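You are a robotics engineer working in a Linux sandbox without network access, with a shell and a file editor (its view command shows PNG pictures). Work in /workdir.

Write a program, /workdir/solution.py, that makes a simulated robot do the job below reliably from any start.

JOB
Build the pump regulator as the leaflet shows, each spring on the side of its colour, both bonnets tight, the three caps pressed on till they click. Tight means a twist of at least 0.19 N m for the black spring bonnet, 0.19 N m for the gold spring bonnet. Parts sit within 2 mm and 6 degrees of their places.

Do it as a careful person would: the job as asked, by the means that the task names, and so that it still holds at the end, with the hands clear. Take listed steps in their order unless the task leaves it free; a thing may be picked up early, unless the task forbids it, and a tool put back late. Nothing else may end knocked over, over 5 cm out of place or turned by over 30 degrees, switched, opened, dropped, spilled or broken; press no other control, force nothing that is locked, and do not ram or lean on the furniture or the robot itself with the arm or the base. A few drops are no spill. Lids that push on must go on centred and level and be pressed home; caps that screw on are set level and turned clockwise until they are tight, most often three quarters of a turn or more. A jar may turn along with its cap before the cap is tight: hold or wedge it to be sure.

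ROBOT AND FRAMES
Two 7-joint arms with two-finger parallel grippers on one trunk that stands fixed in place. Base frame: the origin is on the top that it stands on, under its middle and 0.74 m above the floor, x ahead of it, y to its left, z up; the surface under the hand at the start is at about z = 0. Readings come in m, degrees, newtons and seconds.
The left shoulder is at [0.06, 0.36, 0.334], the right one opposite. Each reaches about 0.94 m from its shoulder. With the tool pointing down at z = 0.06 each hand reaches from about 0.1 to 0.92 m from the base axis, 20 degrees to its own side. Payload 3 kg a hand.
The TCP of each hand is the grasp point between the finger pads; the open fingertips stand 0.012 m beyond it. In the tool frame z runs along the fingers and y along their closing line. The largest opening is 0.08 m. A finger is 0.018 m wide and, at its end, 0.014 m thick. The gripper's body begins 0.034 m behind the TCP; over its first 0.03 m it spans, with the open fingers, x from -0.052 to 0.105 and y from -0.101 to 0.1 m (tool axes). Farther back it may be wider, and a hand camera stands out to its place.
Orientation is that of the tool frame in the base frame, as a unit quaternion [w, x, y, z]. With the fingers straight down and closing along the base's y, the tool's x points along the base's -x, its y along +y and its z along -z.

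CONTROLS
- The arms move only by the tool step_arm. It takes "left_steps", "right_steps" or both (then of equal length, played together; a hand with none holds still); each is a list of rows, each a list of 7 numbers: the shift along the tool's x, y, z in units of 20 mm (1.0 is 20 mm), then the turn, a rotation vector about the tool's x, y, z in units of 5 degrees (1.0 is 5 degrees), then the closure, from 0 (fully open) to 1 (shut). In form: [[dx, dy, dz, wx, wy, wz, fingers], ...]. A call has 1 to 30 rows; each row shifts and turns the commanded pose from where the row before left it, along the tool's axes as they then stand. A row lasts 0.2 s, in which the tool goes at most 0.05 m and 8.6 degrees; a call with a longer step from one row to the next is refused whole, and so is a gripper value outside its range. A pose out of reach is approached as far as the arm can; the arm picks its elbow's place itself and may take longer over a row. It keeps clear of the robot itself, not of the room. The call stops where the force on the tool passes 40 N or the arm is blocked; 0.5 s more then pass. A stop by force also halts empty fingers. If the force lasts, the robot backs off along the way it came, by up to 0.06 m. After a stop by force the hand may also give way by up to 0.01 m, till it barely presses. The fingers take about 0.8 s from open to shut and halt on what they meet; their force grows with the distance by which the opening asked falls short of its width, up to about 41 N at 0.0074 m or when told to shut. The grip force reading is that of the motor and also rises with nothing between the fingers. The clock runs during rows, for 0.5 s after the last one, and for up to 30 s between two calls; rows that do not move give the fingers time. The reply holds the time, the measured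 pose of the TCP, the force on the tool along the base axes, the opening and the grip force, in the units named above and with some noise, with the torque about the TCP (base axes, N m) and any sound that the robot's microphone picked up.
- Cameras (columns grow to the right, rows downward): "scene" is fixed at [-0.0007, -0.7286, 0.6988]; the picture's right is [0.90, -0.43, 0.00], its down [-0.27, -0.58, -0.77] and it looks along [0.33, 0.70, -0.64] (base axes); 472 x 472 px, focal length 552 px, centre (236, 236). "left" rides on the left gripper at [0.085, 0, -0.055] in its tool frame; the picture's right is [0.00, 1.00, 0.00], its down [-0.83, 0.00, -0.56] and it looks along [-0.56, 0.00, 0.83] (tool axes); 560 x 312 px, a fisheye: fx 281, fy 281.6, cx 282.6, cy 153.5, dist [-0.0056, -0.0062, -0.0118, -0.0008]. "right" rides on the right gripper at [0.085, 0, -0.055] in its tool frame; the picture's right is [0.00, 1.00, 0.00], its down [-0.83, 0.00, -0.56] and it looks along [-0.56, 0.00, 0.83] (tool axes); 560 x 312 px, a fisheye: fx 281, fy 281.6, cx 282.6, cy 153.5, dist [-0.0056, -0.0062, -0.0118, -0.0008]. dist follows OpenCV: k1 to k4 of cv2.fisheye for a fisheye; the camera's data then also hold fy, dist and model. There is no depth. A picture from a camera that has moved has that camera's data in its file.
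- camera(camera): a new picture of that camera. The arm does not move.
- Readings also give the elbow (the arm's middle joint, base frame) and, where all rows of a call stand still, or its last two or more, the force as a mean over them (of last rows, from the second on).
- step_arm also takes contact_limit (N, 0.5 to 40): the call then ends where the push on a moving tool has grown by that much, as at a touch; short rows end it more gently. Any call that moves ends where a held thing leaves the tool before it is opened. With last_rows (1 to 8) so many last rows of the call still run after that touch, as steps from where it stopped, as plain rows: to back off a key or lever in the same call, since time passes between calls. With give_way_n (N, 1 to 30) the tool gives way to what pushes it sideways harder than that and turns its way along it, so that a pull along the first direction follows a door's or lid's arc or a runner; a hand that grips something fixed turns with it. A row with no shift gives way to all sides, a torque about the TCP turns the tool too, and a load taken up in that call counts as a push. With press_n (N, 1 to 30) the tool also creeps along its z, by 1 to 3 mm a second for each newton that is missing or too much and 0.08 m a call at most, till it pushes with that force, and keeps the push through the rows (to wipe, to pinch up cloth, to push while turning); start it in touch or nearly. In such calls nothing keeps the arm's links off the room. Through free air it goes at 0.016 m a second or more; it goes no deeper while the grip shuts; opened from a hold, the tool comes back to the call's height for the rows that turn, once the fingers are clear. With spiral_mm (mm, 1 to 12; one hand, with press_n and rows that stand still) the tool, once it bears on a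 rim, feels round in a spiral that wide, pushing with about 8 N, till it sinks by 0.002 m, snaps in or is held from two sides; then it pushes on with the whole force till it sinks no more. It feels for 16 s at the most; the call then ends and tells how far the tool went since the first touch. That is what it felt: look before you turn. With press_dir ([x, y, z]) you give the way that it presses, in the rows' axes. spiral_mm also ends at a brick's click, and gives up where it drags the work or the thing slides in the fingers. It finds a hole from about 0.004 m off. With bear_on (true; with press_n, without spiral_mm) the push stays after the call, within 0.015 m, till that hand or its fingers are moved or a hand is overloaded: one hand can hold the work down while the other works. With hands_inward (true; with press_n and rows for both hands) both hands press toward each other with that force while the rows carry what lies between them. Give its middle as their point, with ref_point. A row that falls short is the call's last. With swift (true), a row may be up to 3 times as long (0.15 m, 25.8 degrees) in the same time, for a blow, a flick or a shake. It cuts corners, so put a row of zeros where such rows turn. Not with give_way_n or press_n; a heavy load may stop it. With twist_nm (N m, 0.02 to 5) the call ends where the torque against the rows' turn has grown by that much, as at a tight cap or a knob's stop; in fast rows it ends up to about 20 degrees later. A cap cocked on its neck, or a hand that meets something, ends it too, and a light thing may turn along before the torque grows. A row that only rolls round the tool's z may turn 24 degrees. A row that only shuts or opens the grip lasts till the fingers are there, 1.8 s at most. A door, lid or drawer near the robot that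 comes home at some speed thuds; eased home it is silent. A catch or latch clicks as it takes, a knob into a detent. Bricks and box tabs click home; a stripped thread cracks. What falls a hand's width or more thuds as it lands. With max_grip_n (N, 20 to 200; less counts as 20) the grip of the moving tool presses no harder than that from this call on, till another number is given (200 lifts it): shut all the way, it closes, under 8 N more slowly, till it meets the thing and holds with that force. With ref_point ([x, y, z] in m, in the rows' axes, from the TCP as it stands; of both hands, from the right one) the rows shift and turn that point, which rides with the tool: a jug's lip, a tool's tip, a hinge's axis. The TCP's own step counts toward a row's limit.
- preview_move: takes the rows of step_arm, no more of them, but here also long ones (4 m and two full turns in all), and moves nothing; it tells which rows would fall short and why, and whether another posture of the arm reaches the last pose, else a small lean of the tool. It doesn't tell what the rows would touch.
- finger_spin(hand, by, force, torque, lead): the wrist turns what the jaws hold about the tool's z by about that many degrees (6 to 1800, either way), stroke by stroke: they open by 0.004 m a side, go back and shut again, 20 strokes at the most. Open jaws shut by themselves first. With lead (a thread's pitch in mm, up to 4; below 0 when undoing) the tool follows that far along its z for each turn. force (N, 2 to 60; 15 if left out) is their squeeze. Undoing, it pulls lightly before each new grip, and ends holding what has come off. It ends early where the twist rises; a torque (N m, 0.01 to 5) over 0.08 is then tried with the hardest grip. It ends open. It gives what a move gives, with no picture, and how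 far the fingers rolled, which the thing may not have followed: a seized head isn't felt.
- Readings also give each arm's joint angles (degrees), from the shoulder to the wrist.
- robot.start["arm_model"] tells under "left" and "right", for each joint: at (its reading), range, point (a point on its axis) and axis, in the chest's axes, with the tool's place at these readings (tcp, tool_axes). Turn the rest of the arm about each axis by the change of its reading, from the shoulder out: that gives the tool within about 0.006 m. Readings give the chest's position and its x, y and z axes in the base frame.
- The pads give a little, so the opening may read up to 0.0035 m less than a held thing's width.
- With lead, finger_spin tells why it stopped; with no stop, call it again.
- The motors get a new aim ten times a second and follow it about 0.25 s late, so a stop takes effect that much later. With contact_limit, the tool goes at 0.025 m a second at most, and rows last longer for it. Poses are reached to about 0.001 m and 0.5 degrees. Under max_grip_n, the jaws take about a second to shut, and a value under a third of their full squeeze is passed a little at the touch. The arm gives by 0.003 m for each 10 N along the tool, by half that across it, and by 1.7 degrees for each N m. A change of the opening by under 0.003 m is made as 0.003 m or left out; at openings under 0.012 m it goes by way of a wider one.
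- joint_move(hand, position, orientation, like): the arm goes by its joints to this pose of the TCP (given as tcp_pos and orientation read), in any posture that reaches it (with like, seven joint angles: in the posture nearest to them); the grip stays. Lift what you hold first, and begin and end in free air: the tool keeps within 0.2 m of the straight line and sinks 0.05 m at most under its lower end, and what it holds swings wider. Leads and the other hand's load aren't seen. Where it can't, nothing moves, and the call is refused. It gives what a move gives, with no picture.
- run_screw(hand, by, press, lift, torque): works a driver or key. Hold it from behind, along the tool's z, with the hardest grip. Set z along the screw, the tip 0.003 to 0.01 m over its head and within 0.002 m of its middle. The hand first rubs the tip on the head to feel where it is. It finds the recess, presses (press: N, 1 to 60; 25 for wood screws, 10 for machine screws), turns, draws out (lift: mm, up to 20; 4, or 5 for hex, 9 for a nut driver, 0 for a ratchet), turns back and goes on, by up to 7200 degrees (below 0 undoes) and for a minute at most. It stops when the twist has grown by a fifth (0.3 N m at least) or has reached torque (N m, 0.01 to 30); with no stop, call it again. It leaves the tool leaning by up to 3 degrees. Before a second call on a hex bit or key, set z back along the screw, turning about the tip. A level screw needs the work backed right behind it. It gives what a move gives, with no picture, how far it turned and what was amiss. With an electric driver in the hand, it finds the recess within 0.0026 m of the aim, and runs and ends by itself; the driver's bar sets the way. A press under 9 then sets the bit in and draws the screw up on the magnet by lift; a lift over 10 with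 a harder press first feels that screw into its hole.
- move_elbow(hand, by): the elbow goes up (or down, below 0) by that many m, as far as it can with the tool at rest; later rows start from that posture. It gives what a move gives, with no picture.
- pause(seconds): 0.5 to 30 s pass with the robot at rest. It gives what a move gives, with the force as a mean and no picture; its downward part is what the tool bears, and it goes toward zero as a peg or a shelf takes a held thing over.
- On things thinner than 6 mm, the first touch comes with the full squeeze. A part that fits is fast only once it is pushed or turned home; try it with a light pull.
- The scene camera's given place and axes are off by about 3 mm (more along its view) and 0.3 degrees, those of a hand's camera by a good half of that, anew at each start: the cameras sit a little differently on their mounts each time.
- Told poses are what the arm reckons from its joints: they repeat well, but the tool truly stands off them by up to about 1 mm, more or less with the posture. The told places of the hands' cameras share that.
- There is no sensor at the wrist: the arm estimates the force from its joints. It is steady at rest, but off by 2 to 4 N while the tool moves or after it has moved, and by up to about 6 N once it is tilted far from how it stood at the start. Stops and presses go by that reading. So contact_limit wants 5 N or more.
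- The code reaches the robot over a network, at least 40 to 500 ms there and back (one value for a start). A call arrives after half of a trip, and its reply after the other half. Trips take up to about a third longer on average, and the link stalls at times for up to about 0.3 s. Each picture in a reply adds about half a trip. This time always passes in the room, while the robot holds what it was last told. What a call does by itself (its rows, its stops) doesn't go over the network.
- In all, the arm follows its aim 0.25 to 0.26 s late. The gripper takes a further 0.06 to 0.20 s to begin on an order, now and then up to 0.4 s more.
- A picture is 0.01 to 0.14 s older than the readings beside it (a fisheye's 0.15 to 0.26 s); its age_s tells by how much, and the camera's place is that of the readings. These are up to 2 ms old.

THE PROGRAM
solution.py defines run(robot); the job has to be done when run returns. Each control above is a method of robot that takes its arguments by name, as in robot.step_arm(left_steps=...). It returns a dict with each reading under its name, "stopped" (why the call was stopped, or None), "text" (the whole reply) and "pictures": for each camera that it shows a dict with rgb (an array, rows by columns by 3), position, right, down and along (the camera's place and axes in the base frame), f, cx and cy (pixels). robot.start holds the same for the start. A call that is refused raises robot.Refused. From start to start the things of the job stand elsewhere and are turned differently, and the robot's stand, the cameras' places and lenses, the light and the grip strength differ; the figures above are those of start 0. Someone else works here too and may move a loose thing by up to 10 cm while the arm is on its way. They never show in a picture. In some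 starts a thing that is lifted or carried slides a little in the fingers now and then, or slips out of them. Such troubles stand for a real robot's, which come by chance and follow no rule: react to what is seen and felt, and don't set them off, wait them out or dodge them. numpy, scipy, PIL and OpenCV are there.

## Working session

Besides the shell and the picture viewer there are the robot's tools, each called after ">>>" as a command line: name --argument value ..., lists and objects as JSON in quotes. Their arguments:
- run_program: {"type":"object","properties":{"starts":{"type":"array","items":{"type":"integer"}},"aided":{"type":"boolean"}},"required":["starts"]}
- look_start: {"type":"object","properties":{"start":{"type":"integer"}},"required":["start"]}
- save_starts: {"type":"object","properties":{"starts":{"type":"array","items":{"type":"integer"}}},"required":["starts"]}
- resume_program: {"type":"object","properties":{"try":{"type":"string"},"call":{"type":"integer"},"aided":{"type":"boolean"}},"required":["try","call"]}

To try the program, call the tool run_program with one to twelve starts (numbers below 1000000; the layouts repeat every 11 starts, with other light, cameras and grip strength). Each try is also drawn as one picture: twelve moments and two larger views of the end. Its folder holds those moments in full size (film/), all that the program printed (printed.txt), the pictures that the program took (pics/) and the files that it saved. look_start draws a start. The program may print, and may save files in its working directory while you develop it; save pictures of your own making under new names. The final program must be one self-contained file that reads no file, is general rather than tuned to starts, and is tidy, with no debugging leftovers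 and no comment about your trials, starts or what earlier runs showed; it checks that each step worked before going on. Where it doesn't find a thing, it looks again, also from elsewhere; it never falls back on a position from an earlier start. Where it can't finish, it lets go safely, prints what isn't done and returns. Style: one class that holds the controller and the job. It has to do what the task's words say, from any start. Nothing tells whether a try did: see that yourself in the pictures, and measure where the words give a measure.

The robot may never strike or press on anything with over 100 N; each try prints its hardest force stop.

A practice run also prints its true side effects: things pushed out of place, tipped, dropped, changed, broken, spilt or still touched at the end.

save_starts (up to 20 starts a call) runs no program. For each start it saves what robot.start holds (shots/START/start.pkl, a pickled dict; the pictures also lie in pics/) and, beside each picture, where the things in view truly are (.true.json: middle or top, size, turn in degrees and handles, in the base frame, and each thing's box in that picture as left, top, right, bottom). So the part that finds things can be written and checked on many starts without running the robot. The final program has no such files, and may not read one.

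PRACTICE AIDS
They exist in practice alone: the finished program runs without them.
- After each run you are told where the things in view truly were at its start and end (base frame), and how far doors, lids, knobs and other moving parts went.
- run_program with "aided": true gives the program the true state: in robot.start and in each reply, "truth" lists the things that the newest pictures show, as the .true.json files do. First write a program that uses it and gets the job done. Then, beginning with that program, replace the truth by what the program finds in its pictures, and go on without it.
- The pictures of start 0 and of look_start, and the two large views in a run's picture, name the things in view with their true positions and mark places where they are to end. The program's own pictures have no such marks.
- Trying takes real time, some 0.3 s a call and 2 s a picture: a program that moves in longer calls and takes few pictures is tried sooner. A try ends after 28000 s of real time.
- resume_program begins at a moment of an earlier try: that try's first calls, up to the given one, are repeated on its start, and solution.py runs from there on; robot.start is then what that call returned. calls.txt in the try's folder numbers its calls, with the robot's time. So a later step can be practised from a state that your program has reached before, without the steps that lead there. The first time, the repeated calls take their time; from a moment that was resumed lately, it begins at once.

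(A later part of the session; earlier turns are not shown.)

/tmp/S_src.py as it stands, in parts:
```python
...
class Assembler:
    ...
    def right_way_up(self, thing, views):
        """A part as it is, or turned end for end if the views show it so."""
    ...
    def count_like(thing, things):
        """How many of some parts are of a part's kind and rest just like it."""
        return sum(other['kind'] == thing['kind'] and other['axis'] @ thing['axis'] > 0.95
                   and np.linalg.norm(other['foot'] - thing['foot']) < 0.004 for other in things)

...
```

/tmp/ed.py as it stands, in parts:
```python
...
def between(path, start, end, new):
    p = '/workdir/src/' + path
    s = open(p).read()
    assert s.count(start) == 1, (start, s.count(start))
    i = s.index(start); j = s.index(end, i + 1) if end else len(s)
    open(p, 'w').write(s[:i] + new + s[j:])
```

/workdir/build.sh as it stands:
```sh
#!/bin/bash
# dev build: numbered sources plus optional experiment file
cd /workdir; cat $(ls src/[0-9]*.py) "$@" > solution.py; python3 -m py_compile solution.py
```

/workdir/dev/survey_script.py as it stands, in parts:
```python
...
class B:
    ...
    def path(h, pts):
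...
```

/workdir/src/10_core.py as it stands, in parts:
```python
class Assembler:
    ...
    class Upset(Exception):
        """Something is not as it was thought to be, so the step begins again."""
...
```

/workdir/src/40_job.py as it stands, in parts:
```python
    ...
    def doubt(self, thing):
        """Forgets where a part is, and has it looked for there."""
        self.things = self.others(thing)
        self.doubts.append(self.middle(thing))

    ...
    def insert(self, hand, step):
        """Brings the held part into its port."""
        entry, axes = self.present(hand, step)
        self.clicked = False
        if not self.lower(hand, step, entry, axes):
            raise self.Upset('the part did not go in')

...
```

```bash
cd /workdir && cat > /tmp/e3.py <<'E'
import sys; sys.path.insert(0,'/tmp')
from ed import *
between('40_job.py', "        clear = seen['edges'] > 0.33", "            self.doubted.append(thing)", """        plain = seen['edges'] > 0.33 and seen.get('fit', 1) > 0.6
        if plain and seen['kind'] != thing['kind']:
            self.misjudged.append(thing)
            self.doubt(thing)
            raise self.Upset('it is another part')
        if plain:
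            seen = self.right_way_up(seen, views)
            thing.update(foot=seen['foot'], axis=seen['axis'])
        elif not self.count_like(thing, self.doubted):
""")
E
python3 /tmp/e3.py && ./build.sh && grep -n "\] \* " src/[0-8]*.py | cut -c1-170; python3 dev/sum.py 051
```

```text
src/10_core.py:76:        turn = np.arange(count)[:, None] * 2 * np.pi / count
src/10_core.py:88:        return PARTS[kind].rings[-1][1] * MM
src/10_core.py:98:        return min(17.5, 0.7 * np.degrees(np.arctan(PARTS[kind].rings[0][2] * MM / self.balance(kind))))
src/10_core.py:101:        return thing['foot'] + thing['axis'] * self.length(thing['kind']) / 2
src/10_core.py:122:        return self.chain[hand]['points'][0] * [1, 1, 0]
src/10_core.py:279:        return UP - (close & (frames[..., 2:, 0] > 0.5)) * frames[..., 2] * [1.2, 1.2, 0]
src/10_core.py:309:        return [[0.0] * 6 + [self.closure[hand]]] * count
src/10_core.py:365:        places = base + radius[:, None] * np.array([self.heading(a) for a in swing])
src/10_core.py:403:            way = np.linspace(0.1, 1, 19)[:, None, None] * (size * self.heading(turn) + rise * UP)
src/10_core.py:412:        place, axes = np.array([x, SIDE[hand] * y, z]), self.frame(SIDE[hand] * yaw)
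src/10_core.py:432:            self.lift(hand, self.pose(hand)[0] * [1, 1, 0] + 0.42 * UP, 0.02)
src/10_core.py:503:                point = thing['foot'] * [1, 1, 0] + (tips + self.tip_reach(tilt)) * UP
src/10_core.py:542:        span, tips = rings[-1][1] * MM, 0.002
src/10_core.py:544:            span, tips = rings[-1][0] * MM, self.middle(thing)[2] + (rings[-1][2] + 1.5) * MM
src/10_core.py:545:        centre = (thing['foot'] + thing['axis'] * span / 2) * [1, 1, 0]
src/20_see.py:46:        shares['blue'] = shares['grey'] * np.clip((strength - 0.41) / 0.18, 0, 1)
src/20_see.py:121:            outward = self.unit(sides[side, ::-1] * [1, -1])
src/20_see.py:131:        line = pixels[:, None] + offsets[:, None] * normals[:, None]
src/20_see.py:132:        along = np.array([-1.5, 0, 1.5])[:, None, None, None] * (normals[:, ::-1] * [1, -1])[:, None]
src/30_find.py:23:        shown = shares[colour] * ~(view['robot'] | self.cover(view, hidden, 2))
src/30_find.py:187:            hidden += [self.block(self.body, (-28, 28), (-78, 78), (36, 60))] * (colour in ('red', 'green'))
src/30_find.py:215:        radius, votes = PARTS[cap['kind']].rings[0][2] * MM, 0.0
src/30_find.py:216:        for sign, centre in ((1, cap['foot'] + cap['axis'] * self.length(cap['kind'])), (-1, cap['foot'])):
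src/30_find.py:231:        turned = dict(thing, foot=thing['foot'] + thing['axis'] * span, axis=-thing['axis'])
src/30_find.py:294:                    unclear += [spot] * bool(thing['fit'] > 0.4 and thing['seen'] > 0.25)
src/40_job.py:13:        for thing in self.things + [self.held] * bool(self.held):
src/40_job.py:35:        return dict(thing, foot=thing['foot'] + STANDOFF[step.fitting] * MM * UP)
src/40_job.py:39:            places = self.pose(hand)[0] * [1, 1, 0], np.array(READY[:3]) * [1, SIDE[hand], 0]
src/40_job.py:40:            self.play(hand, self.rows(hand, [(place + READY[2] * UP, self.frame(0.0)) for place in places], 0.045))
src/40_job.py:64:                close = self.views_from(hand, [(*self.port(side)[:2], z, SIDE[hand] * yaw)
src/40_job.py:207:        ahead = at - 0.04 * tool[:, 0] * [1, 1, 0]
src/40_job.py:294:            self.held['foot'] = self.held['foot'] + drop[2] * tool[2]
src/40_job.py:314:        state(self, hand, 'set down %.1f' % ((self.pose(hand)[0] - point)[2] * 1000))
src/40_job.py:374:            mouth = [self.circle(thing['foot'] * [1, 1, 0] + 0.068 * UP, UP, 0.0065)]
src/40_job.py:378:            return self.bore_light(thing['foot'] * [1, 1, 0] + 0.078 * UP, views) > 0.55
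src/40_job.py:426:            place = entry + axes @ [x, y, 0] * MM * [1, 1, 0]
src/40_job.py:438:            self.move(hand, self.pose(hand)[0] * [1, 1, 0] + (entry[2] + 0.004) * UP, axes, 0.005)
src/40_job.py:461:        state(self, hand, 'on top %.1f' % ((self.pose(hand)[0] - top)[2] * 1000))
src/40_job.py:472:        stop = self.play(hand, [[0, 0, 0, 0, 0, 0.2, 1.0]] * 15, twist_nm=TWIST)
## 051_start125 L4 end 1600.6 cal [0.64, 0.76] press ['16', '16', '23'] spin [1452, 1391] pecks {'green regulator spring -1': 2}
   low {'confirm': 0.44, 'sits guide': 0.42, 'sits bonnet': 0.49}
    damping jet 0 : lies a little otherwise
    jet cap 0 : lies a little otherwise
    green regulator spring -1 : LOST, has slipped out, LR
    gold spring bonnet -1 : lies a little otherwise, set-0.5, lies a little otherwise
## 051_start127 L6 end 2060.0 cal [0.76, 0.77] press ['16', '23', '23'] spin [1465, 1395] pecks {}
   low {'sits seat': 0.47, 'sits guide': 0.34}
    jet cap 0 : something has been moved, LR, set-0.4, something has been moved, LR, set-0.1, set1.2
    black spring bonnet 1 : set0.7, LOST, has slipped out, LR, set-2.4
    gold spring bonnet -1 : set0.0, lies a little otherwise, set0.7
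## 051_start128 L7 end  cal [0.76, 0.77] press ['16'] spin [] pecks {}
   low {'sits guide': 0.41}
    green regulator spring -1 : LOST, has slipped out, LR, set-0.1, lies a little otherwise, LOST, has slipped out, LR, set-0.9, LOST, has slipped out, LR
    spring guide -1 : something has been moved, LR, set-1.3
    PRINTED: .fetch(step)
  File "solution.py", line 1622, in fetch
    self.pick(thing, grasp)
    ~~~~~~~~~^^^^^^^^^^^^^^
  File "solution.py", line 1487, in pick
    self.confirm(thing, views)
    ~~~~~~~~~~~~^^^^^^^^^^^^^^
  File "solution.py", line 1456, in confirm
    self.misjudged += [thing] * clear
                      ~~~~~~~~^~~~~~~
TypeError: can't multiply sequence by non-int of type 'numpy.bool'
## 051_start129 L8 end 1617.8 cal [0.73, 0.77] press ['23', '23', '23'] spin [1397, 1396] pecks {}
   low {'shows seat': 0.14, 'sits guide': 0.38, 'sits bonnet': 0.43}
    jet cap 0 : CLINGS, FORCE CLINGS 40
    spring seat -1 : set-0.0, LOST, has slipped out, LR, SURVEY, set-0.5, lies a little otherwise, LOST, has slipped out, LR, set-0.7
    gold spring bonnet -1 : set-0.4, lies a little otherwise, LOST, has slipped out, LR, set0.1, set-1.2
    red tamper cap 1 : CLINGS
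    green tamper cap -1 : CLINGS
## 051_start130 L9 end 1698.7 cal [0.74, 0.77] press ['23', '23', '16'] spin [1397, 1403] pecks {}
   low {'sits spool': 0.49, 'sits guide': 0.34, 'sits bonnet': 0.49}
    damping jet 0 : set-0.3, LOST, has slipped out, LR, set-0.3, set-2.4
    flow spool -1 : LOST, has slipped out, LR
    spring seat 1 : LOST, has slipped out, LR
    green regulator spring -1 : LOST, has slipped out, LR
    spring guide 1 : LOST, has slipped out, LR, set0.6
    red tamper cap 1 : LOST, has slipped out, LR, slid -1.6
## 051_start131 L10 end 1410.8 cal [0.76, 0.74] press ['16', '16', '23'] spin [1419, 1395] pecks {}
   low {'sits guide': 0.43, 'sits bonnet': 0.46}
    black spring bonnet 1 : set-0.7, set0.8, the bonnet is not tight yet
## 051_start132 L0 end 1371.7 cal [0.77, 0.77] press ['16', '16', '16'] spin [1399, 1396] pecks {}
   low {'sits guide': 0.42}
    gold spring bonnet -1 : set-0.3, lies a little otherwise, set0.1
## 051_start133 L1 end 1434.7 cal [0.76, 0.76] press ['16', '23', '23'] spin [1396, 1395] pecks {}
   low {'sits guide': 0.38}
    spring seat -1 : something has been moved, LR
    gold spring bonnet -1 : set-0.5, lies a little otherwise, set-0.1
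## 051_start134 L2 end 1602.6 cal [0.76, 0.77] press ['23', '23', '23'] spin [1451, 1622] pecks {}
   low {'confirm': 0.49, 'sits guide': 0.38, 'shows guide': 0.48}
    flow spool -1 : LOST, has slipped out, LR, set0.0
    red regulator spring 1 : set0.2, LOST, has slipped out, LR, set-0.0, lies a little otherwise, set0.6
    gold spring bonnet -1 : set-3.2, LOST, has slipped out, LR
## 051_start135 L3 end 1298.5 cal [0.75, 0.76] press ['16', '23', '16'] spin [1399, 1390] pecks {}
   low {'sits guide': 0.39, 'sits bonnet': 0.46}
    gold spring bonnet -1 : set0.1, lies a little otherwise, set0.4
## 051_start136 L4 end 1491.5 cal [0.75, 0.76] press ['23', '23', '16'] spin [1395, 1391] pecks {}
   low {'confirm': 0.49, 'sits guide': 0.35, 'sits bonnet': 0.46}
    jet cap 0 : CLINGS, FORCE CLINGS 40
    red regulator spring 1 : LOST, has slipped out, LR, set-0.1, set1.2
    spring guide 1 : LOST, has slipped out, LR, set-0.2
    spring guide -1 : lies a little otherwise, set0.1, lies a little otherwise, set2.2, something has been moved, LR, set0.9
## 051_start137 L5 end 1575.5 cal [0.76, 0.75] press ['23', '23', '23'] spin [1399, 1397] pecks {}
   low {'confirm': 0.48, 'sits guide': 0.38}
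    pressure spool 1 : LOST, has slipped out, LR
    red regulator spring 1 : LOST, has slipped out, LR, LOST, has slipped out, LR, set1.3
    green tamper cap -1 : set0.2, CLINGS
```

```bash
cd /workdir && tail -30 runs/051_start128/log.txt | cut -c1-260
```

```text
   rivals 0.67 [0.18, 0.67, 0.52, 0.44]
   confirm spring guide fit 0.97 seen 0.74 edges 0.67 [-0.4 -0.   0. ]
         truth spring guide inverted [ 0.2594 -0.1464  0.0105] err [-52.6  26.6  -0.5] tilt 0 age 5
   flip 0.67 0.28
   arrived 0.028 [-0.5 -0.   0.6]
  [pic 93 pick t=970.2]
   rivals 0.54 [0.29, 0.53, 0.37, 0.38]
   confirm spring guide fit 0.95 seen 0.62 edges 0.54 [-0.5  0.1  0. ]
         truth spring guide inverted [ 0.2589 -0.1463  0.0105] err [-53.1  26.7  -0.5] tilt 0 age 6
   flip 0.54 0.24
   arrived 0.0 [0.6 0.6 0.6]
   shut [ 0.2595 -0.1457  0.0172] F [-2.6 -0.5  1.6] T [-0.16, -0.18, 0.0] w 0.0195 32.1 None t 973.7
  try 1.5 left [ 0.3181 -0.1103  0.0162] [300. -36.   0.] 0.035500000000000004
chosen after 7
travel left [ 0.3181 -0.1103  0.0512] [-60. -36.   0.] top 0.076 miss 0.0007 None [82.3, 46.5, -24.7, 95.8, 16.8, 79.0, -10.6]
   arrived 0.01 [-0.6 -0.4  0.1]
   arrived -0.006 [ 0.1 -0.2  4.7]
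   set down -1.3 [ 0.3182 -0.1105  0.0149] F [ 0.1 -1.2  1.8] T [-0.06, -0.03, -0.12] w 0.0195 32.4 stopped in row 10 (left hand): the force on the tool changed by as much as was asked; the commanded pose now lies on the row's line, as far along as the tool go
travel left [0.44 0.44 0.36] [-0.  0.  0.] top 0.36 miss 0.0013 None [41.1, -43.0, -44.5, 141.9, -30.1, 74.2, 14.6]
swing left [-78.1, -13.8, -1.0, 126.8, -0.2, 67.0, -34.1] None 1003.5
swing right [-11.7, -29.5, -0.3, 143.7, -0.1, 65.7, -11.9] None 1007.0
  try 0.1 right [ 0.3121 -0.1     0.017 ] [120. -39.   0.] 0.045
chosen after 0
travel right [ 0.3121 -0.1     0.077 ] [120. -39.   0.] top 0.36 miss 0.0005 None [25.7, 15.3, 31.3, 146.9, -53.4, 56.2, -17.5]
   elbow [25.6, 15.2, 31.3, 147.0, -53.3, 56.1, -17.6] 1014.0
  [pic 94 view_from_above t=1015.2]
      review spring guide 0.17 fit 0.44 seen 0.97 [ 0.5 -6.   0. ]
   rivals 0.71 [0.42, 0.44, 0.72, 0.42]
   confirm spring guide fit 0.44 seen 0.97 edges 0.71 [  1.  -10.9   0. ]
         truth spring guide lying [ 0.3161 -0.1161  0.0096] err [-0.9  0.9  0.6] tilt 69 age 0
```

```bash
cd /workdir && grep -n -B14 -A22 "not tight yet" runs/051_start131/log.txt | cut -c1-250; echo ------; grep -n -E "^   (spin|twist|peck)" runs/051_start134/log.txt | tail -14 | cut -c1-250
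```

```text
482-   confirm black spring bonnet fit 0.98 seen 0.98 edges 0.65 [-0. -0.  0.]
483-         truth black spring bonnet upright [ 0.35   -0.1051  0.042 ] err [-0.  -0.1  0. ] tilt 0 age 0
484-   arrived 0.0 [ 0.3 -0.  -0.7]
485-   shut [ 0.3498 -0.1053  0.0634] F [1.1 0.6 2.2] T [0.06, 0.18, 0.05] w 0.035 31.3 None t 873.6
486-  try 0.0 left [0.3203 0.1278 0.1984] [0. 0. 0.] 0.047
487-chosen after 0
488-travel left [0.3203 0.1278 0.2234] [-0.  0.  0.] top 0.223 miss 0.0011 None [75.9, -30.6, -37.4, 161.2, -25.2, 47.0, 60.4]
489-   elbow [47.2, -25.5, -5.9, 162.1, -3.9, 43.4, 44.7] 882.0
490-  [pic 74 present t=883.4]
491-   sits black spring bonnet 0.46 [ 0.   0.2 -0.1] w 0.035 0.035
492-         truth black spring bonnet upright [0.3207 0.127  0.2031] err [-0.3 -0.   0.1] tilt 1 age 0
493-   shows spring guide 0.61 [np.float64(0.84)]
494-   peck (0, 0) sunk 58.9 of 51.0 [0.3195 0.1279 0.1365] F [ 0.6 -0.1 -1.2] T [0.02, 0.17, 0.12] w 0.035 31.0 stopped in row 3 (left hand): the force on the tool changed by as much as was asked; the commanded pose now lies on the row's line, as fa
495-   spin 460.0 [0.3192 0.1272 0.1351] F [-0.9  0.1 -0.4] T [0.02, 0.06, -0.13] w 0.035 30.6 the arm has no room for the strokes t 943.4
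496:UPSET the bonnet is not tight yet
497-travel left [0.44 0.44 0.36] [-0.  0.  0.] top 0.36 miss 0.0013 None [51.4, -51.3, -51.2, 140.9, -38.0, 79.8, 21.6]
498-swing left [-11.3, -29.5, -0.6, 143.8, -0.4, 65.5, -11.8] None 962.5
499-travel left [0.44 0.44 0.36] [-0.  0.  0.] top 0.36 miss 0.0005 None [-11.1, -29.4, -0.7, 143.7, -0.2, 66.0, -11.8]
500-swing left [-78.4, -13.8, -0.6, 126.8, -0.2, 67.0, -33.9] None 968.3
501-swing right [-11.4, -29.6, -0.4, 143.8, -0.2, 65.5, -11.6] None 971.4
502-  try 0.0 right [0.3203 0.1278 0.134 ] [0 0 0] 0.051000000000000004
503-chosen after 0
504-travel right [0.3203 0.1278 0.179 ] [-0.  0.  0.] top 0.36 miss 0.001 None [25.5, 16.3, 36.7, 125.9, -14.4, 41.8, 72.2]
505-   elbow [25.6, 16.3, 36.8, 126.0, -14.3, 41.8, 72.2] 979.3
506-   arrived 0.035 [-0.3 -0.4 -0.4]
507-   arrived 0.0 [-0.4  0.1 -0.5]
508-   spin 720.0 [0.3197 0.1277 0.1322] F [ 0.3 -0.1 -1. ] T [0.17, 0.25, 0.12] w 0.0536 0.0 None t 1037.0
509-   spin 239.0 [0.3214 0.1271 0.1322] F [ 0.   0.2 -0.5] T [-0.01, 0.22, 0.16] w 0.0532 0.1 the twist at the wrist rose to the torque asked for t 1074.0
510-   twist [0.3214 0.1271 0.1322] F [-1.5 -1.   0.4] T [0.16, 0.14, -0.07] w 0.0343 31.2 stopped in row 3 (right hand): the torque grew by the amount asked; the commanded pose is now the measured one t 1077.4
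511-===== gold spring bonnet -1 1081.6
512-travel right [ 0.44 -0.44  0.36] [-0.  0.  0.] top 0.36 miss 0.0018 None [-31.8, -31.4, 17.6, 143.7, 10.3, 66.7, -20.7]
513-swing right [-78.1, -13.9, -1.0, 126.9, -0.1, 66.9, -34.0] None 1091.8
514-swing left [-11.6, -29.6, -0.3, 143.9, -0.2, 65.6, -11.7] None 1095.5
515-  try 0.1 left [0.3714 0.4181 0.0197] [-28. -39.   0.] 0.063
516-chosen after 0
517-travel left [0.3714 0.4181 0.0797] [-28. -39.   0.] top 0.36 miss 0.0004 None [-6.9, 12.4, 4.8, 147.0, -23.0, 58.5, -11.1]
518-  [pic 75 view_from_above t=1100.2]
------
596:   peck (0, 0) sunk 12.6 of 6.5 [0.3194 0.1783 0.1352] F [0.6 1.5 2.5] T [-0.27, 0.04, -0.03] w 0.0198 27.1 stopped in row 10 (right hand): the force on the tool changed by as much as was asked; the commanded pose now lies on the row's line, as f
624:   peck (0, 0) sunk 12.5 of 6.5 [0.3195 0.0813 0.1362] F [1.6 2.  2.8] T [-0.27, 0.28, -0.11] w 0.0196 27.3 stopped in row 10 (right hand): the force on the tool changed by as much as was asked; the commanded pose now lies on the row's line, as f
675:   peck (0, 0) sunk 56.0 of 51.0 [0.3209 0.1782 0.1393] F [-2.3  0.2 -2.3] T [-0.17, 0.0, -0.13] w 0.0344 26.9 stopped in row 4 (right hand): the force on the tool changed by as much as was asked; the commanded pose now lies on the row's line, as
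676:   spin 720.0 [0.3202 0.178  0.136 ] F [0.9 1.3 1.4] T [-0.32, 0.19, -0.02] w 0.0532 0.0 None t 1096.2
677:   spin 720.0 [0.3199 0.1779 0.1336] F [-1.   2.1  1.5] T [-0.37, -0.01, -0.08] w 0.0522 0.0 None t 1146.5
678:   spin 11.0 [0.3202 0.1779 0.1333] F [0.4 1.8 0.4] T [-0.21, 0.08, -0.06] w 0.0522 0.1 the twist at the wrist rose to the torque asked for t 1159.1
679:   twist [0.3202 0.1779 0.1333] F [0.2 2.3 2. ] T [-0.29, 0.1, -0.32] w 0.0342 27.5 stopped in row 3 (right hand): the torque grew by the amount asked; the commanded pose is now the measured one t 1162.0
771:   peck (0, 0) sunk 54.9 of 51.0 [0.3223 0.0802 0.1415] F [ 0.   1.2 -3.1] T [-0.09, -0.12, 0.15] w 0.0388 26.7 stopped in row 4 (left hand): the force on the tool changed by as much as was asked; the commanded pose now lies on the row's line, as
772:   spin 720.0 [0.3206 0.0813 0.1393] F [1.4 0.6 0.5] T [0.02, 0.05, -0.06] w 0.0597 0.1 None t 1377.2
773:   spin 720.0 [0.3201 0.0813 0.1352] F [1.6 1.4 1. ] T [-0.07, -0.01, 0.06] w 0.0595 0.0 None t 1428.2
774:   spin 182.0 [0.3198 0.0816 0.1338] F [ 0.4  0.3 -0.6] T [0.12, 0.12, 0.02] w 0.0587 0.1 the twist at the wrist rose to the torque asked for t 1453.8
775:   twist [0.3198 0.0813 0.1339] F [ 0.5  0.2 -0.9] T [0.18, -0.03, -0.08] w 0.0387 26.7 stopped in row 3 (left hand): the torque grew by the amount asked; the commanded pose is now the measured one t 1456.7
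803:   peck (0, 0) sunk 6.9 of 6.5 [0.3203 0.1778 0.1626] F [0.1 2.8 0.1] T [-0.35, -0.03, -0.13] w 0.02 27.2 stopped in row 8 (right hand): the force on the tool changed by as much as was asked; the commanded pose now lies on the row's line, as far 
855:   peck (0, 0) sunk 10.8 of 6.5 [0.3205 0.0818 0.1577] F [1.5 1.3 1.9] T [-0.13, 0.17, 0.03] w 0.0235 26.8 stopped in row 10 (right hand): the force on the tool changed by as much as was asked; the commanded pose now lies on the row's line, as fa
```

```bash
cd /workdir && grep -h "^travel" runs/051*/log.txt | python3 -c "
import sys,re
n=0;big=[]
for l in sys.stdin:
    j=eval(l[l.rindex('['):]); n+=1
    if abs(j[2])>60: big.append(l.strip()[:200])
print(n,len(big)); print('\n'.join(big[:60]))"
```

```text
1101 22
travel right [0.1436 0.0721 0.0623] [-150.   18.    0.] top 0.121 miss 0.0007 None [6.2, 44.6, 62.2, 137.0, -42.3, 44.2, -107.4]
travel right [ 0.2804 -0.0702  0.0918] [150.  56.   0.] top 0.108 miss 0.0022 None [-58.9, 83.2, 68.5, 146.0, -43.5, 56.8, -89.9]
travel right [ 0.44 -0.44  0.36] [-0.  0.  0.] top 0.36 miss 0.0023 None [-136.9, 44.0, 134.0, 141.5, -31.1, 74.9, 15.4]
travel left [ 0.3867 -0.1277  0.14  ] [120.   0.   0.] top 0.14 miss 0.0014 None [-0.6, 41.8, 60.6, 116.1, -47.7, 51.4, -153.4]
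travel right [ 0.4545 -0.3491  0.0919] [120.  50.   0.] top 0.092 miss 0.0008 None [-86.6, 59.8, 67.9, 134.5, -21.2, 61.9, -114.8]
travel left [0.4199 0.2185 0.0935] [-90.  58.   0.] top 0.094 miss 0.0005 None [-88.3, 68.7, 62.8, 157.8, -30.2, 18.1, -88.0]
travel left [0.44 0.44 0.36] [-0.  0.  0.] top 0.36 miss 0.0018 None [-156.7, 34.1, 148.9, 142.8, -17.7, 68.6, 3.2]
travel left [0.1982 0.536  0.093 ] [-130.   39.    0.] top 0.36 miss 0.0015 None [41.9, -14.8, -98.5, 160.1, -18.3, 59.5, -166.7]
travel left [0.1982 0.536  0.093 ] [-130.   39.    0.] top 0.36 miss 0.0012 None [41.5, -14.2, -98.0, 160.0, -17.6, 60.0, -167.2]
travel left [0.4552 0.4904 0.0671] [-120.   39.    0.] top 0.094 miss 0.0013 None [96.3, -42.8, -124.8, 129.5, -15.6, 60.2, -134.3]
travel left [0.44 0.44 0.36] [-0.  0.  0.] top 0.36 miss 0.0011 None [101.2, 54.7, -126.7, 140.4, 41.0, 82.2, -47.6]
travel left [0.3989 0.4282 0.0832] [-17.  33.  -8.] top 0.36 miss 0.0016 None [76.6, -48.6, -101.6, 171.5, 38.7, -26.3, -90.4]
travel left [0.3989 0.4282 0.0832] [-17.  33.  -8.] top 0.36 miss 0.0018 None [76.8, -48.8, -101.8, 171.7, 38.5, -27.0, -90.2]
travel left [0.4214 0.4232 0.0924] [ 60. -56.   0.] top 0.092 miss 0.0005 None [115.4, -30.2, -140.8, 132.2, 13.8, 70.8, 28.5]
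travel left [0.44 0.44 0.36] [-0.  0.  0.] top 0.36 miss 0.001 None [127.0, 36.8, -144.4, 142.9, 22.0, 69.8, -30.9]
travel right [0.1755 0.0694 0.09  ] [-140.    0.    0.] top 0.159 miss 0.001 None [1.4, 33.4, 65.9, 143.3, -58.0, 36.5, -104.5]
travel right [ 0.44 -0.44  0.36] [-0.  0.  0.] top 0.36 miss 0.0021 None [-137.3, 43.5, 134.2, 141.8, -31.0, 74.4, 15.5]
travel left [ 0.3549 -0.1307  0.0926] [-120.   50.    0.] top 0.093 miss 0.0008 None [-19.3, 67.5, 62.7, 130.3, -27.3, 12.4, -70.5]
travel right [ 0.3579 -0.1101  0.056 ] [150.  30.   0.] top 0.082 miss 0.0008 None [-39.7, 40.1, 60.8, 146.9, -20.5, 34.3, -109.8]
travel right [ 0.28  -0.07   0.093] [180.  56.   0.] top 0.122 miss 0.0015 None [-30.5, 52.5, 63.7, 133.9, -11.9, 69.0, -127.6]
travel right [0.3197 0.0785 0.2233] [-0.  0.  0.] top 0.223 miss 0.001 None [-36.7, -24.6, 94.4, 131.8, 32.3, 50.9, 36.1]
travel right [0.3181 0.2446 0.0925] [-180.   56.    0.] top 0.099 miss 0.0008 None [17.6, 84.4, 67.4, 67.3, -19.9, 87.2, -110.0]
```

```bash
cd /workdir && rm -rf src_v6 && cp -r src src_v6 && ./build.sh
```

```text
(no output)
```

>>> run_program --starts '[128,138,139,140,141,142,143,144,145,146,147,148]' --aided true

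```text
start 128: the program ran to its end; ended at 1258 s after 631 calls; force stops 0; side effects: none; picture: runs/052_start128/film.png
truly, at the start (base frame, m): pressure spool middle [0.209, -0.016, 0.033], turned -86.0 degrees; spring seat middle [0.419, 0.396, 0.008], turned -8.0 degrees; red regulator spring middle [0.428, 0.022, 0.018], turned 9.0 degrees; spring guide middle [0.312, -0.173, 0.011], turned 123.0 degrees; flow spool middle [0.383, 0.267, 0.027], turned 20.0 degrees; spring seat middle [0.242, 0.085, 0.008], turned -138.0 degrees; green regulator spring middle [0.261, 0.174, 0.018], turned 70.0 degrees; spring guide middle [0.183, 0.05, 0.011], turned -18.0 degrees; damping jet middle [0.315, 0.008, 0.009], turned 29.0 degrees; black spring bonnet middle [0.133, -0.067, 0.017], turned 66.0 degrees; red tamper cap middle [0.401, 0.345, 0.009], turned 13.0 degrees; gold spring bonnet middle [0.087, 0.155, 0.019], turned 158.0 degrees; green tamper cap middle [0.411, 0.154, 0.009], turned 113.0 degrees; regulator leaflet middle [0.574, 0.056, 0.133], turned -88.0 degrees
truly, at the end (base frame, m): black spring bonnet middle [0.32, 0.178, 0.109], turned 89.0 degrees; red tamper cap middle [0.32, 0.178, 0.148], turned -68.0 degrees; gold spring bonnet middle [0.32, 0.082, 0.109], turned 161.0 degrees; green tamper cap middle [0.32, 0.082, 0.148], turned -56.0 degrees; jet cap middle [0.32, 0.13, 0.071], turned 46.0 degrees; valve coil middle [0.363, -0.835, 0.022], turned -90.0 degrees; valve coil middle [0.363, -0.76, 0.022], turned -90.0 degrees; valve coil middle [0.363, -0.91, 0.022], turned -90.0 degrees

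start 138: the program ran to its end; ended at 1352 s after 704 calls; force stops 0; side effects: none; picture: runs/052_start138/film.png
truly, at the start (base frame, m): pressure spool middle [0.245, -0.032, 0.033], turned -94.0 degrees; spring seat middle [0.245, 0.04, 0.008], turned 128.0 degrees; red regulator spring middle [0.473, -0.225, 0.018], turned -39.0 degrees; spring guide middle [0.296, -0.159, 0.011], turned -157.0 degrees; flow spool middle [0.222, 0.106, 0.027], turned -44.0 degrees; spring seat middle [0.186, -0.046, 0.008], turned -168.0 degrees; green regulator spring middle [0.426, 0.322, 0.018], turned 107.0 degrees; spring guide middle [0.291, 0.502, 0.011], turned -124.0 degrees; damping jet middle [0.241, 0.15, 0.009], turned 180.0 degrees; black spring bonnet middle [0.338, -0.091, 0.017], turned 161.0 degrees; red tamper cap middle [0.408, 0.48, 0.009], turned -161.0 degrees; gold spring bonnet middle [0.4, 0.098, 0.019], turned 67.0 degrees; green tamper cap middle [0.106, 0.007, 0.009], turned 166.0 degrees; jet cap middle [0.206, -0.247, 0.012], turned 58.0 degrees; regulator leaflet middle [0.571, 0.184, 0.133], turned -91.0 degrees; left spool carrier middle [0.241, -0.081, 0.009], turned -94.0 degrees
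truly, at the end (base frame, m): black spring bonnet middle [0.32, 0.178, 0.109], turned 134.0 degrees; red tamper cap middle [0.32, 0.178, 0.148], turned -61.0 degrees; gold spring bonnet middle [0.32, 0.082, 0.109], turned 137.0 degrees; green tamper cap middle [0.32, 0.082, 0.148], turned 105.0 degrees; jet cap middle [0.32, 0.13, 0.071], turned -143.0 degrees; valve coil middle [0.363, -0.835, 0.022], turned -90.0 degrees; valve coil middle [0.363, -0.76, 0.022], turned -90.0 degrees; valve coil middle [0.363, -0.91, 0.022], turned -90.0 degrees

start 139: the program ran to its end; ended at 1457 s after 669 calls; force stops 2, the hardest at 59 N; side effects: none; picture: runs/052_start139/film.png
truly, at the start (base frame, m): pressure spool middle [0.209, -0.016, 0.033], turned -86.0 degrees; spring seat middle [0.419, 0.396, 0.008], turned -8.0 degrees; red regulator spring middle [0.428, 0.023, 0.018], turned 9.0 degrees; spring guide middle [0.312, -0.173, 0.011], turned 123.0 degrees; flow spool middle [0.383, 0.268, 0.027], turned 20.0 degrees; spring seat middle [0.242, 0.085, 0.008], turned -138.0 degrees; green regulator spring middle [0.261, 0.174, 0.018], turned 70.0 degrees; spring guide middle [0.183, 0.05, 0.011], turned -18.0 degrees; damping jet middle [0.315, 0.008, 0.009], turned 29.0 degrees; black spring bonnet middle [0.133, -0.067, 0.017], turned 66.0 degrees; red tamper cap middle [0.401, 0.345, 0.009], turned 13.0 degrees; gold spring bonnet middle [0.087, 0.155, 0.019], turned 158.0 degrees; green tamper cap middle [0.411, 0.154, 0.009], turned 113.0 degrees; jet cap middle [0.146, 0.433, 0.012], turned 106.0 degrees; regulator leaflet middle [0.574, 0.056, 0.133], turned -88.0 degrees; right spool carrier middle [0.23, 0.37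, 0.009], turned -90.0 degrees
truly, at the end (base frame, m): black spring bonnet middle [0.32, 0.178, 0.109], turned 119.0 degrees; red tamper cap middle [0.32, 0.178, 0.148], turned -57.0 degrees; gold spring bonnet middle [0.32, 0.082, 0.109], turned 171.0 degrees; green tamper cap middle [0.32, 0.082, 0.148], turned -56.0 degrees; jet cap middle [0.32, 0.13, 0.071], turned -134.0 degrees; valve coil middle [0.364, -0.835, 0.022], turned -90.0 degrees; valve coil middle [0.364, -0.76, 0.022], turned -90.0 degrees; valve coil middle [0.364, -0.91, 0.022], turned -90.0 degrees

start 140: the program ran to its end; ended at 1259 s after 593 calls; force stops 0; side effects: none; picture: runs/052_start140/film.png
truly, at the start (base frame, m): pressure spool middle [0.225, -0.211, 0.033], turned -83.0 degrees; spring seat middle [0.376, 0.257, 0.008], turned 117.0 degrees; red regulator spring middle [0.345, -0.161, 0.018], turned 70.0 degrees; spring guide middle [0.357, -0.355, 0.011], turned 172.0 degrees; flow spool middle [0.316, 0.276, 0.027], turned -5.0 degrees; spring seat middle [0.399, 0.053, 0.008], turned 66.0 degrees; green regulator spring middle [0.335, 0.159, 0.018], turned 35.0 degrees; spring guide middle [0.168, 0.147, 0.011], turned 124.0 degrees; damping jet middle [0.209, 0.107, 0.009], turned -105.0 degrees; black spring bonnet middle [0.399, 0.134, 0.017], turned -104.0 degrees; red tamper cap middle [0.229, 0.147, 0.009], turned -116.0 degrees; gold spring bonnet middle [0.237, 0.007, 0.019], turned -105.0 degrees; green tamper cap middle [0.376, -0.245, 0.009], turned -94.0 degrees; jet cap middle [0.171, -0.02, 0.012], turned 14.0 degrees; regulator leaflet middle [0.567, 0.135, 0.133], turned -94.0 degrees; left spool carrier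 middle [0.231, -0.261, 0.009], turned -83.0 degrees
truly, at the end (base frame, m): black spring bonnet middle [0.32, 0.078, 0.109], turned 137.0 degrees; red tamper cap middle [0.32, 0.078, 0.148], turned -116.0 degrees; gold spring bonnet middle [0.32, -0.018, 0.109], turned 5.0 degrees; green tamper cap middle [0.32, -0.018, 0.148], turned -94.0 degrees; jet cap middle [0.32, 0.03, 0.071], turned -136.0 degrees; valve coil middle [0.364, -0.86, 0.022], turned -90.0 degrees; valve coil middle [0.364, -0.935, 0.022], turned -90.0 degrees

start 141: the program ran to its end; ended at 1129 s after 570 calls; force stops 1, the hardest at 40 N; side effects: none; picture: runs/052_start141/film.png
truly, at the start (base frame, m): pressure spool middle [0.173, -0.227, 0.033], turned -76.0 degrees; red regulator spring middle [0.159, -0.062, 0.018], turned -148.0 degrees; spring guide middle [0.13, -0.151, 0.011], turned 72.0 degrees; flow spool middle [0.379, 0.071, 0.027], turned 73.0 degrees; spring seat middle [0.277, -0.261, 0.008], turned 24.0 degrees; green regulator spring middle [0.252, 0.025, 0.018], turned 27.0 degrees; spring guide middle [0.309, 0.058, 0.011], turned -119.0 degrees; damping jet middle [0.379, -0.05, 0.009], turned -115.0 degrees; black spring bonnet middle [0.452, -0.343, 0.017], turned 59.0 degrees; gold spring bonnet middle [0.424, 0.233, 0.019], turned 97.0 degrees; green tamper cap middle [0.113, -0.081, 0.009], turned 158.0 degrees; jet cap middle [0.421, 0.029, 0.012], turned -164.0 degrees; regulator leaflet middle [0.574, -0.039, 0.133], turned -88.0 degrees; left spool carrier middle [0.185, -0.275, 0.009], turned -76.0 degrees
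truly, at the end (base frame, m): black spring bonnet middle [0.32, -0.022, 0.109], turned 2.0 degrees; red tamper cap middle [0.32, -0.022, 0.148], turned 9.0 degrees; gold spring bonnet middle [0.32, -0.118, 0.109], turned 48.0 degrees; green tamper cap middle [0.32, -0.118, 0.148], turned -11.0 degrees; jet cap middle [0.32, -0.07, 0.071], turned -154.0 degrees; valve coil middle [0.364, -0.96, 0.022], turned -90.0 degrees

start 142: the program ran to its end; ended at 1262 s after 670 calls; force stops 1, the hardest at 40 N; side effects: none; picture: runs/052_start142/film.png
truly, at the start (base frame, m): pressure spool middle [0.249, 0.015, 0.033], turned -104.0 degrees; spring seat middle [0.121, 0.085, 0.008], turned -143.0 degrees; red regulator spring middle [0.335, -0.071, 0.018], turned -73.0 degrees; spring guide middle [0.192, 0.12, 0.011], turned -51.0 degrees; flow spool middle [0.296, 0.329, 0.027], turned 151.0 degrees; spring seat middle [0.345, -0.357, 0.008], turned 9.0 degrees; green regulator spring middle [0.279, 0.476, 0.018], turned -141.0 degrees; spring guide middle [0.38, 0.091, 0.011], turned 5.0 degrees; damping jet middle [0.15, 0.236, 0.009], turned -158.0 degrees; black spring bonnet middle [0.39, -0.034, 0.017], turned -83.0 degrees; red tamper cap middle [0.11, 0.207, 0.009], turned -79.0 degrees; gold spring bonnet middle [0.358, 0.425, 0.019], turned 152.0 degrees; green tamper cap middle [0.375, -0.163, 0.009], turned 2.0 degrees; jet cap middle [0.394, 0.222, 0.012], turned -16.0 degrees; regulator leaflet middle [0.577, 0.132, 0.133], turned -91.0 degrees; right spool carrier middle [0.23, 0.32, 0.009], turned -90.0 degrees
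truly, at the end (base frame, m): black spring bonnet middle [0.32, 0.128, 0.109], turned -37.0 degrees; red tamper cap middle [0.32, 0.128, 0.148], turned -180.0 degrees; gold spring bonnet middle [0.32, 0.032, 0.109], turned 33.0 degrees; green tamper cap middle [0.32, 0.032, 0.148], turned 1.0 degrees; jet cap middle [0.32, 0.08, 0.071], turned -12.0 degrees; valve coil middle [0.364, -0.81, 0.022], turned -90.0 degrees; valve coil middle [0.364, -0.885, 0.022], turned -90.0 degrees; valve coil middle [0.364, -0.96, 0.022], turned -90.0 degrees

start 143: the program ran to its end; ended at 1412 s after 661 calls; force stops 0; side effects: none; picture: runs/052_start143/film.png
truly, at the start (base frame, m): pressure spool middle [0.358, -0.251, 0.033], turned -116.0 degrees; spring seat middle [0.068, -0.114, 0.008], turned -164.0 degrees; red regulator spring middle [0.407, -0.116, 0.018], turned -119.0 degrees; spring guide middle [0.38, -0.009, 0.011], turned 116.0 degrees; flow spool middle [0.124, 0.191, 0.027], turned -9.0 degrees; spring seat middle [0.384, -0.433, 0.008], turned -42.0 degrees; green regulator spring middle [0.345, 0.261, 0.018], turned -58.0 degrees; spring guide middle [0.511, 0.268, 0.011], turned -91.0 degrees; damping jet middle [0.087, -0.01, 0.009], turned 144.0 degrees; black spring bonnet middle [0.281, -0.265, 0.018], turned -162.0 degrees; red tamper cap middle [0.283, 0.082, 0.009], turned 28.0 degrees; gold spring bonnet middle [0.208, 0.021, 0.019], turned 168.0 degrees; green tamper cap middle [0.257, -0.073, 0.009], turned -119.0 degrees; jet cap middle [0.304, 0.132, 0.012], turned 30.0 degrees; regulator leaflet middle [0.578, -0.131, 0.133], turned -92.0 degrees; left spool carrier middle [0.336, -0.296, 0.009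], turned -116.0 degrees
truly, at the end (base frame, m): black spring bonnet middle [0.32, -0.022, 0.109], turned 25.0 degrees; red tamper cap middle [0.32, -0.022, 0.148], turned 68.0 degrees; gold spring bonnet middle [0.32, -0.118, 0.109], turned -30.0 degrees; green tamper cap middle [0.32, -0.118, 0.148], turned 61.0 degrees; jet cap middle [0.32, -0.07, 0.071], turned 2.0 degrees; valve coil middle [0.363, -0.96, 0.022], turned -90.0 degrees

start 144: the program ran to its end; ended at 1395 s after 609 calls; force stops 0; side effects: none; picture: runs/052_start144/film.png
truly, at the start (base frame, m): pressure spool middle [0.254, -0.275, 0.033], turned -102.0 degrees; spring seat middle [0.089, 0.244, 0.008], turned 95.0 degrees; red regulator spring middle [0.09, -0.102, 0.018], turned -136.0 degrees; spring guide middle [0.137, -0.095, 0.011], turned -70.0 degrees; flow spool middle [0.385, -0.065, 0.027], turned 112.0 degrees; spring seat middle [0.371, -0.368, 0.008], turned 28.0 degrees; green regulator spring middle [0.311, 0.34, 0.018], turned -76.0 degrees; spring guide middle [0.249, -0.165, 0.011], turned -31.0 degrees; damping jet middle [0.222, -0.125, 0.009], turned -103.0 degrees; black spring bonnet middle [0.485, -0.312, 0.017], turned -33.0 degrees; red tamper cap middle [0.093, 0.165, 0.009], turned 47.0 degrees; gold spring bonnet middle [0.245, -0.017, 0.019], turned 78.0 degrees; green tamper cap middle [0.102, -0.209, 0.009], turned 111.0 degrees; jet cap middle [0.165, 0.067, 0.012], turned -22.0 degrees; regulator leaflet middle [0.534, -0.001, 0.133], turned -92.0 degrees; left spool carrier middle [0.243, -0.324, 0.009], turned -102.0 degrees
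truly, at the end (base frame, m): black spring bonnet middle [0.32, -0.022, 0.109], turned 47.0 degrees; red tamper cap middle [0.32, -0.022, 0.148], turned -54.0 degrees; gold spring bonnet middle [0.32, -0.118, 0.109], turned 11.0 degrees; green tamper cap middle [0.32, -0.118, 0.148], turned -158.0 degrees; jet cap middle [0.32, -0.07, 0.071], turned 168.0 degrees; valve coil middle [0.364, -0.96, 0.022], turned -90.0 degrees

start 145: the program ran to its end; ended at 1428 s after 753 calls; force stops 1, the hardest at 40 N; side effects: none; picture: runs/052_start145/film.png
truly, at the start (base frame, m): pressure spool middle [0.23, -0.06, 0.033], turned -90.0 degrees; spring seat middle [0.088, 0.141, 0.008], turned 130.0 degrees; red regulator spring middle [0.285, -0.186, 0.018], turned -39.0 degrees; spring guide middle [0.425, -0.199, 0.011], turned 77.0 degrees; flow spool middle [0.084, 0.208, 0.027], turned -162.0 degrees; spring seat middle [0.205, 0.194, 0.008], turned -112.0 degrees; green regulator spring middle [0.198, 0.535, 0.018], turned 116.0 degrees; spring guide middle [0.382, 0.195, 0.011], turned 126.0 degrees; damping jet middle [0.263, 0.042, 0.009], turned 145.0 degrees; black spring bonnet middle [0.328, -0.052, 0.017], turned -137.0 degrees; red tamper cap middle [0.023, 0.205, 0.009], turned 101.0 degrees; gold spring bonnet middle [0.411, 0.423, 0.019], turned -17.0 degrees; green tamper cap middle [0.256, 0.193, 0.009], turned 107.0 degrees; jet cap middle [0.133, 0.244, 0.012], turned -94.0 degrees; regulator leaflet middle [0.564, 0.136, 0.133], turned -92.0 degrees; right spool carrier middle [0.23, 0.37, 0.009], turned -90.0 degrees
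truly, at the end (base frame, m): spring seat middle [0.32, 0.082, 0.086], turned -110.0 degrees; green regulator spring middle [0.319, 0.083, 0.105], turned 16.0 degrees; spring guide middle [0.319, 0.083, 0.122], turned -54.0 degrees; black spring bonnet middle [0.32, 0.178, 0.109], turned 166.0 degrees; red tamper cap middle [0.32, 0.178, 0.148], turned -25.0 degrees; gold spring bonnet middle [0.32, 0.082, 0.109], turned -58.0 degrees; green tamper cap middle [0.32, 0.082, 0.148], turned -154.0 degrees; jet cap middle [0.32, 0.13, 0.071], turned 167.0 degrees; valve coil middle [0.364, -0.835, 0.022], turned -90.0 degrees; valve coil middle [0.364, -0.76, 0.022], turned -90.0 degrees; valve coil middle [0.364, -0.91, 0.022], turned -90.0 degrees

start 146: the program ran to its end; ended at 1490 s after 686 calls; force stops 0; side effects: none; picture: runs/052_start146/film.png
truly, at the start (base frame, m): pressure spool middle [0.259, -0.068, 0.033], turned -85.0 degrees; spring seat middle [0.228, 0.122, 0.008], turned -83.0 degrees; red regulator spring middle [0.41, -0.045, 0.018], turned 111.0 degrees; spring guide middle [0.323, -0.289, 0.011], turned 54.0 degrees; flow spool middle [0.296, 0.258, 0.027], turned 115.0 degrees; spring seat middle [0.202, -0.202, 0.008], turned -116.0 degrees; green regulator spring middle [0.176, 0.069, 0.018], turned -104.0 degrees; spring guide middle [0.478, 0.278, 0.011], turned 43.0 degrees; damping jet middle [0.155, 0.019, 0.009], turned -60.0 degrees; black spring bonnet middle [0.401, -0.235, 0.017], turned -135.0 degrees; red tamper cap middle [0.368, 0.312, 0.009], turned 65.0 degrees; gold spring bonnet middle [0.094, 0.179, 0.019], turned -101.0 degrees; green tamper cap middle [0.195, -0.09, 0.009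], turned 111.0 degrees; jet cap middle [0.118, 0.008, 0.012], turned 10.0 degrees; regulator leaflet middle [0.56, 0.029, 0.133], turned -91.0 degrees
truly, at the end (base frame, m): black spring bonnet middle [0.32, 0.178, 0.109], turned -161.0 degrees; red tamper cap middle [0.32, 0.178, 0.148], turned 45.0 degrees; gold spring bonnet middle [0.32, 0.082, 0.109], turned -18.0 degrees; green tamper cap middle [0.32, 0.082, 0.148], turned 110.0 degrees; jet cap middle [0.32, 0.13, 0.071], turned -99.0 degrees; valve coil middle [0.364, -0.835, 0.022], turned -90.0 degrees; valve coil middle [0.364, -0.76, 0.022], turned -90.0 degrees; valve coil middle [0.364, -0.91, 0.022], turned -90.0 degrees

start 147: the program ran to its end; ended at 2288 s after 1004 calls; force stops 0; side effects: none; picture: runs/052_start147/film.png
truly, at the start (base frame, m): pressure spool middle [0.203, -0.002, 0.033], turned -90.0 degrees; spring seat middle [0.303, 0.368, 0.008], turned 18.0 degrees; red regulator spring middle [0.146, 0.07, 0.018], turned 13.0 degrees; spring guide middle [0.269, 0.166, 0.011], turned 136.0 degrees; flow spool middle [0.237, 0.241, 0.027], turned -42.0 degrees; spring seat middle [0.428, -0.083, 0.008], turned -8.0 degrees; green regulator spring middle [0.192, 0.132, 0.018], turned 108.0 degrees; spring guide middle [0.363, 0.429, 0.011], turned 151.0 degrees; damping jet middle [0.227, -0.154, 0.009], turned 170.0 degrees; black spring bonnet middle [0.34, -0.022, 0.017], turned -7.0 degrees; red tamper cap middle [0.307, 0.252, 0.009], turned -89.0 degrees; gold spring bonnet middle [0.158, 0.222, 0.019], turned 137.0 degrees; green tamper cap middle [0.212, 0.082, 0.009], turned -112.0 degrees; jet cap middle [0.139, -0.071, 0.012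], turned 41.0 degrees; regulator leaflet middle [0.567, 0.161, 0.133], turned -90.0 degrees
truly, at the end (base frame, m): spring seat middle [0.32, 0.082, 0.086], turned -93.0 degrees; spring guide middle [0.32, 0.082, 0.122], turned 31.0 degrees; green regulator spring middle [0.321, 0.082, 0.105], turned -34.0 degrees; black spring bonnet middle [0.32, 0.178, 0.109], turned 166.0 degrees; red tamper cap middle [0.32, 0.178, 0.148], turned 1.0 degrees; gold spring bonnet middle [0.32, 0.082, 0.109], turned 122.0 degrees; green tamper cap middle [0.32, 0.082, 0.148], turned -143.0 degrees; jet cap middle [0.32, 0.13, 0.071], turned -5.0 degrees; valve coil middle [0.363, -0.835, 0.022], turned -90.0 degrees; valve coil middle [0.363, -0.76, 0.022], turned -90.0 degrees; valve coil middle [0.363, -0.91, 0.022], turned -90.0 degrees

start 148: the program ran to its end; ended at 1437 s after 692 calls; force stops 1, the hardest at 40 N; side effects: none; picture: runs/052_start148/film.png
truly, at the start (base frame, m): pressure spool middle [0.098, -0.094, 0.033], turned -92.0 degrees; spring seat middle [0.212, 0.038, 0.008], turned 122.0 degrees; red regulator spring middle [0.208, 0.094, 0.018], turned -122.0 degrees; spring guide middle [0.246, -0.24, 0.011], turned -9.0 degrees; flow spool middle [0.434, 0.412, 0.027], turned -11.0 degrees; spring seat middle [0.02, -0.116, 0.008], turned -58.0 degrees; green regulator spring middle [0.052, 0.199, 0.018], turned 143.0 degrees; spring guide middle [0.129, 0.032, 0.011], turned 46.0 degrees; damping jet middle [0.068, 0.116, 0.009], turned 5.0 degrees; black spring bonnet middle [0.446, -0.382, 0.017], turned 49.0 degrees; red tamper cap middle [0.377, 0.358, 0.009], turned -30.0 degrees; gold spring bonnet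 middle [0.363, 0.21, 0.019], turned -112.0 degrees; green tamper cap middle [0.319, -0.093, 0.009], turned -54.0 degrees; jet cap middle [0.389, 0.004, 0.012], turned -16.0 degrees; regulator leaflet middle [0.568, 0.018, 0.133], turned -89.0 degrees
truly, at the end (base frame, m): black spring bonnet middle [0.32, 0.078, 0.109], turned -10.0 degrees; red tamper cap middle [0.32, 0.078, 0.148], turned 90.0 degrees; gold spring bonnet middle [0.32, -0.018, 0.109], turned -14.0 degrees; green tamper cap middle [0.32, -0.018, 0.148], turned -145.0 degrees; jet cap middle [0.32, 0.03, 0.071], turned -5.0 degrees; valve coil middle [0.364, -0.86, 0.022], turned -90.0 degrees; valve coil middle [0.364, -0.935, 0.022], turned -90.0 degrees
```

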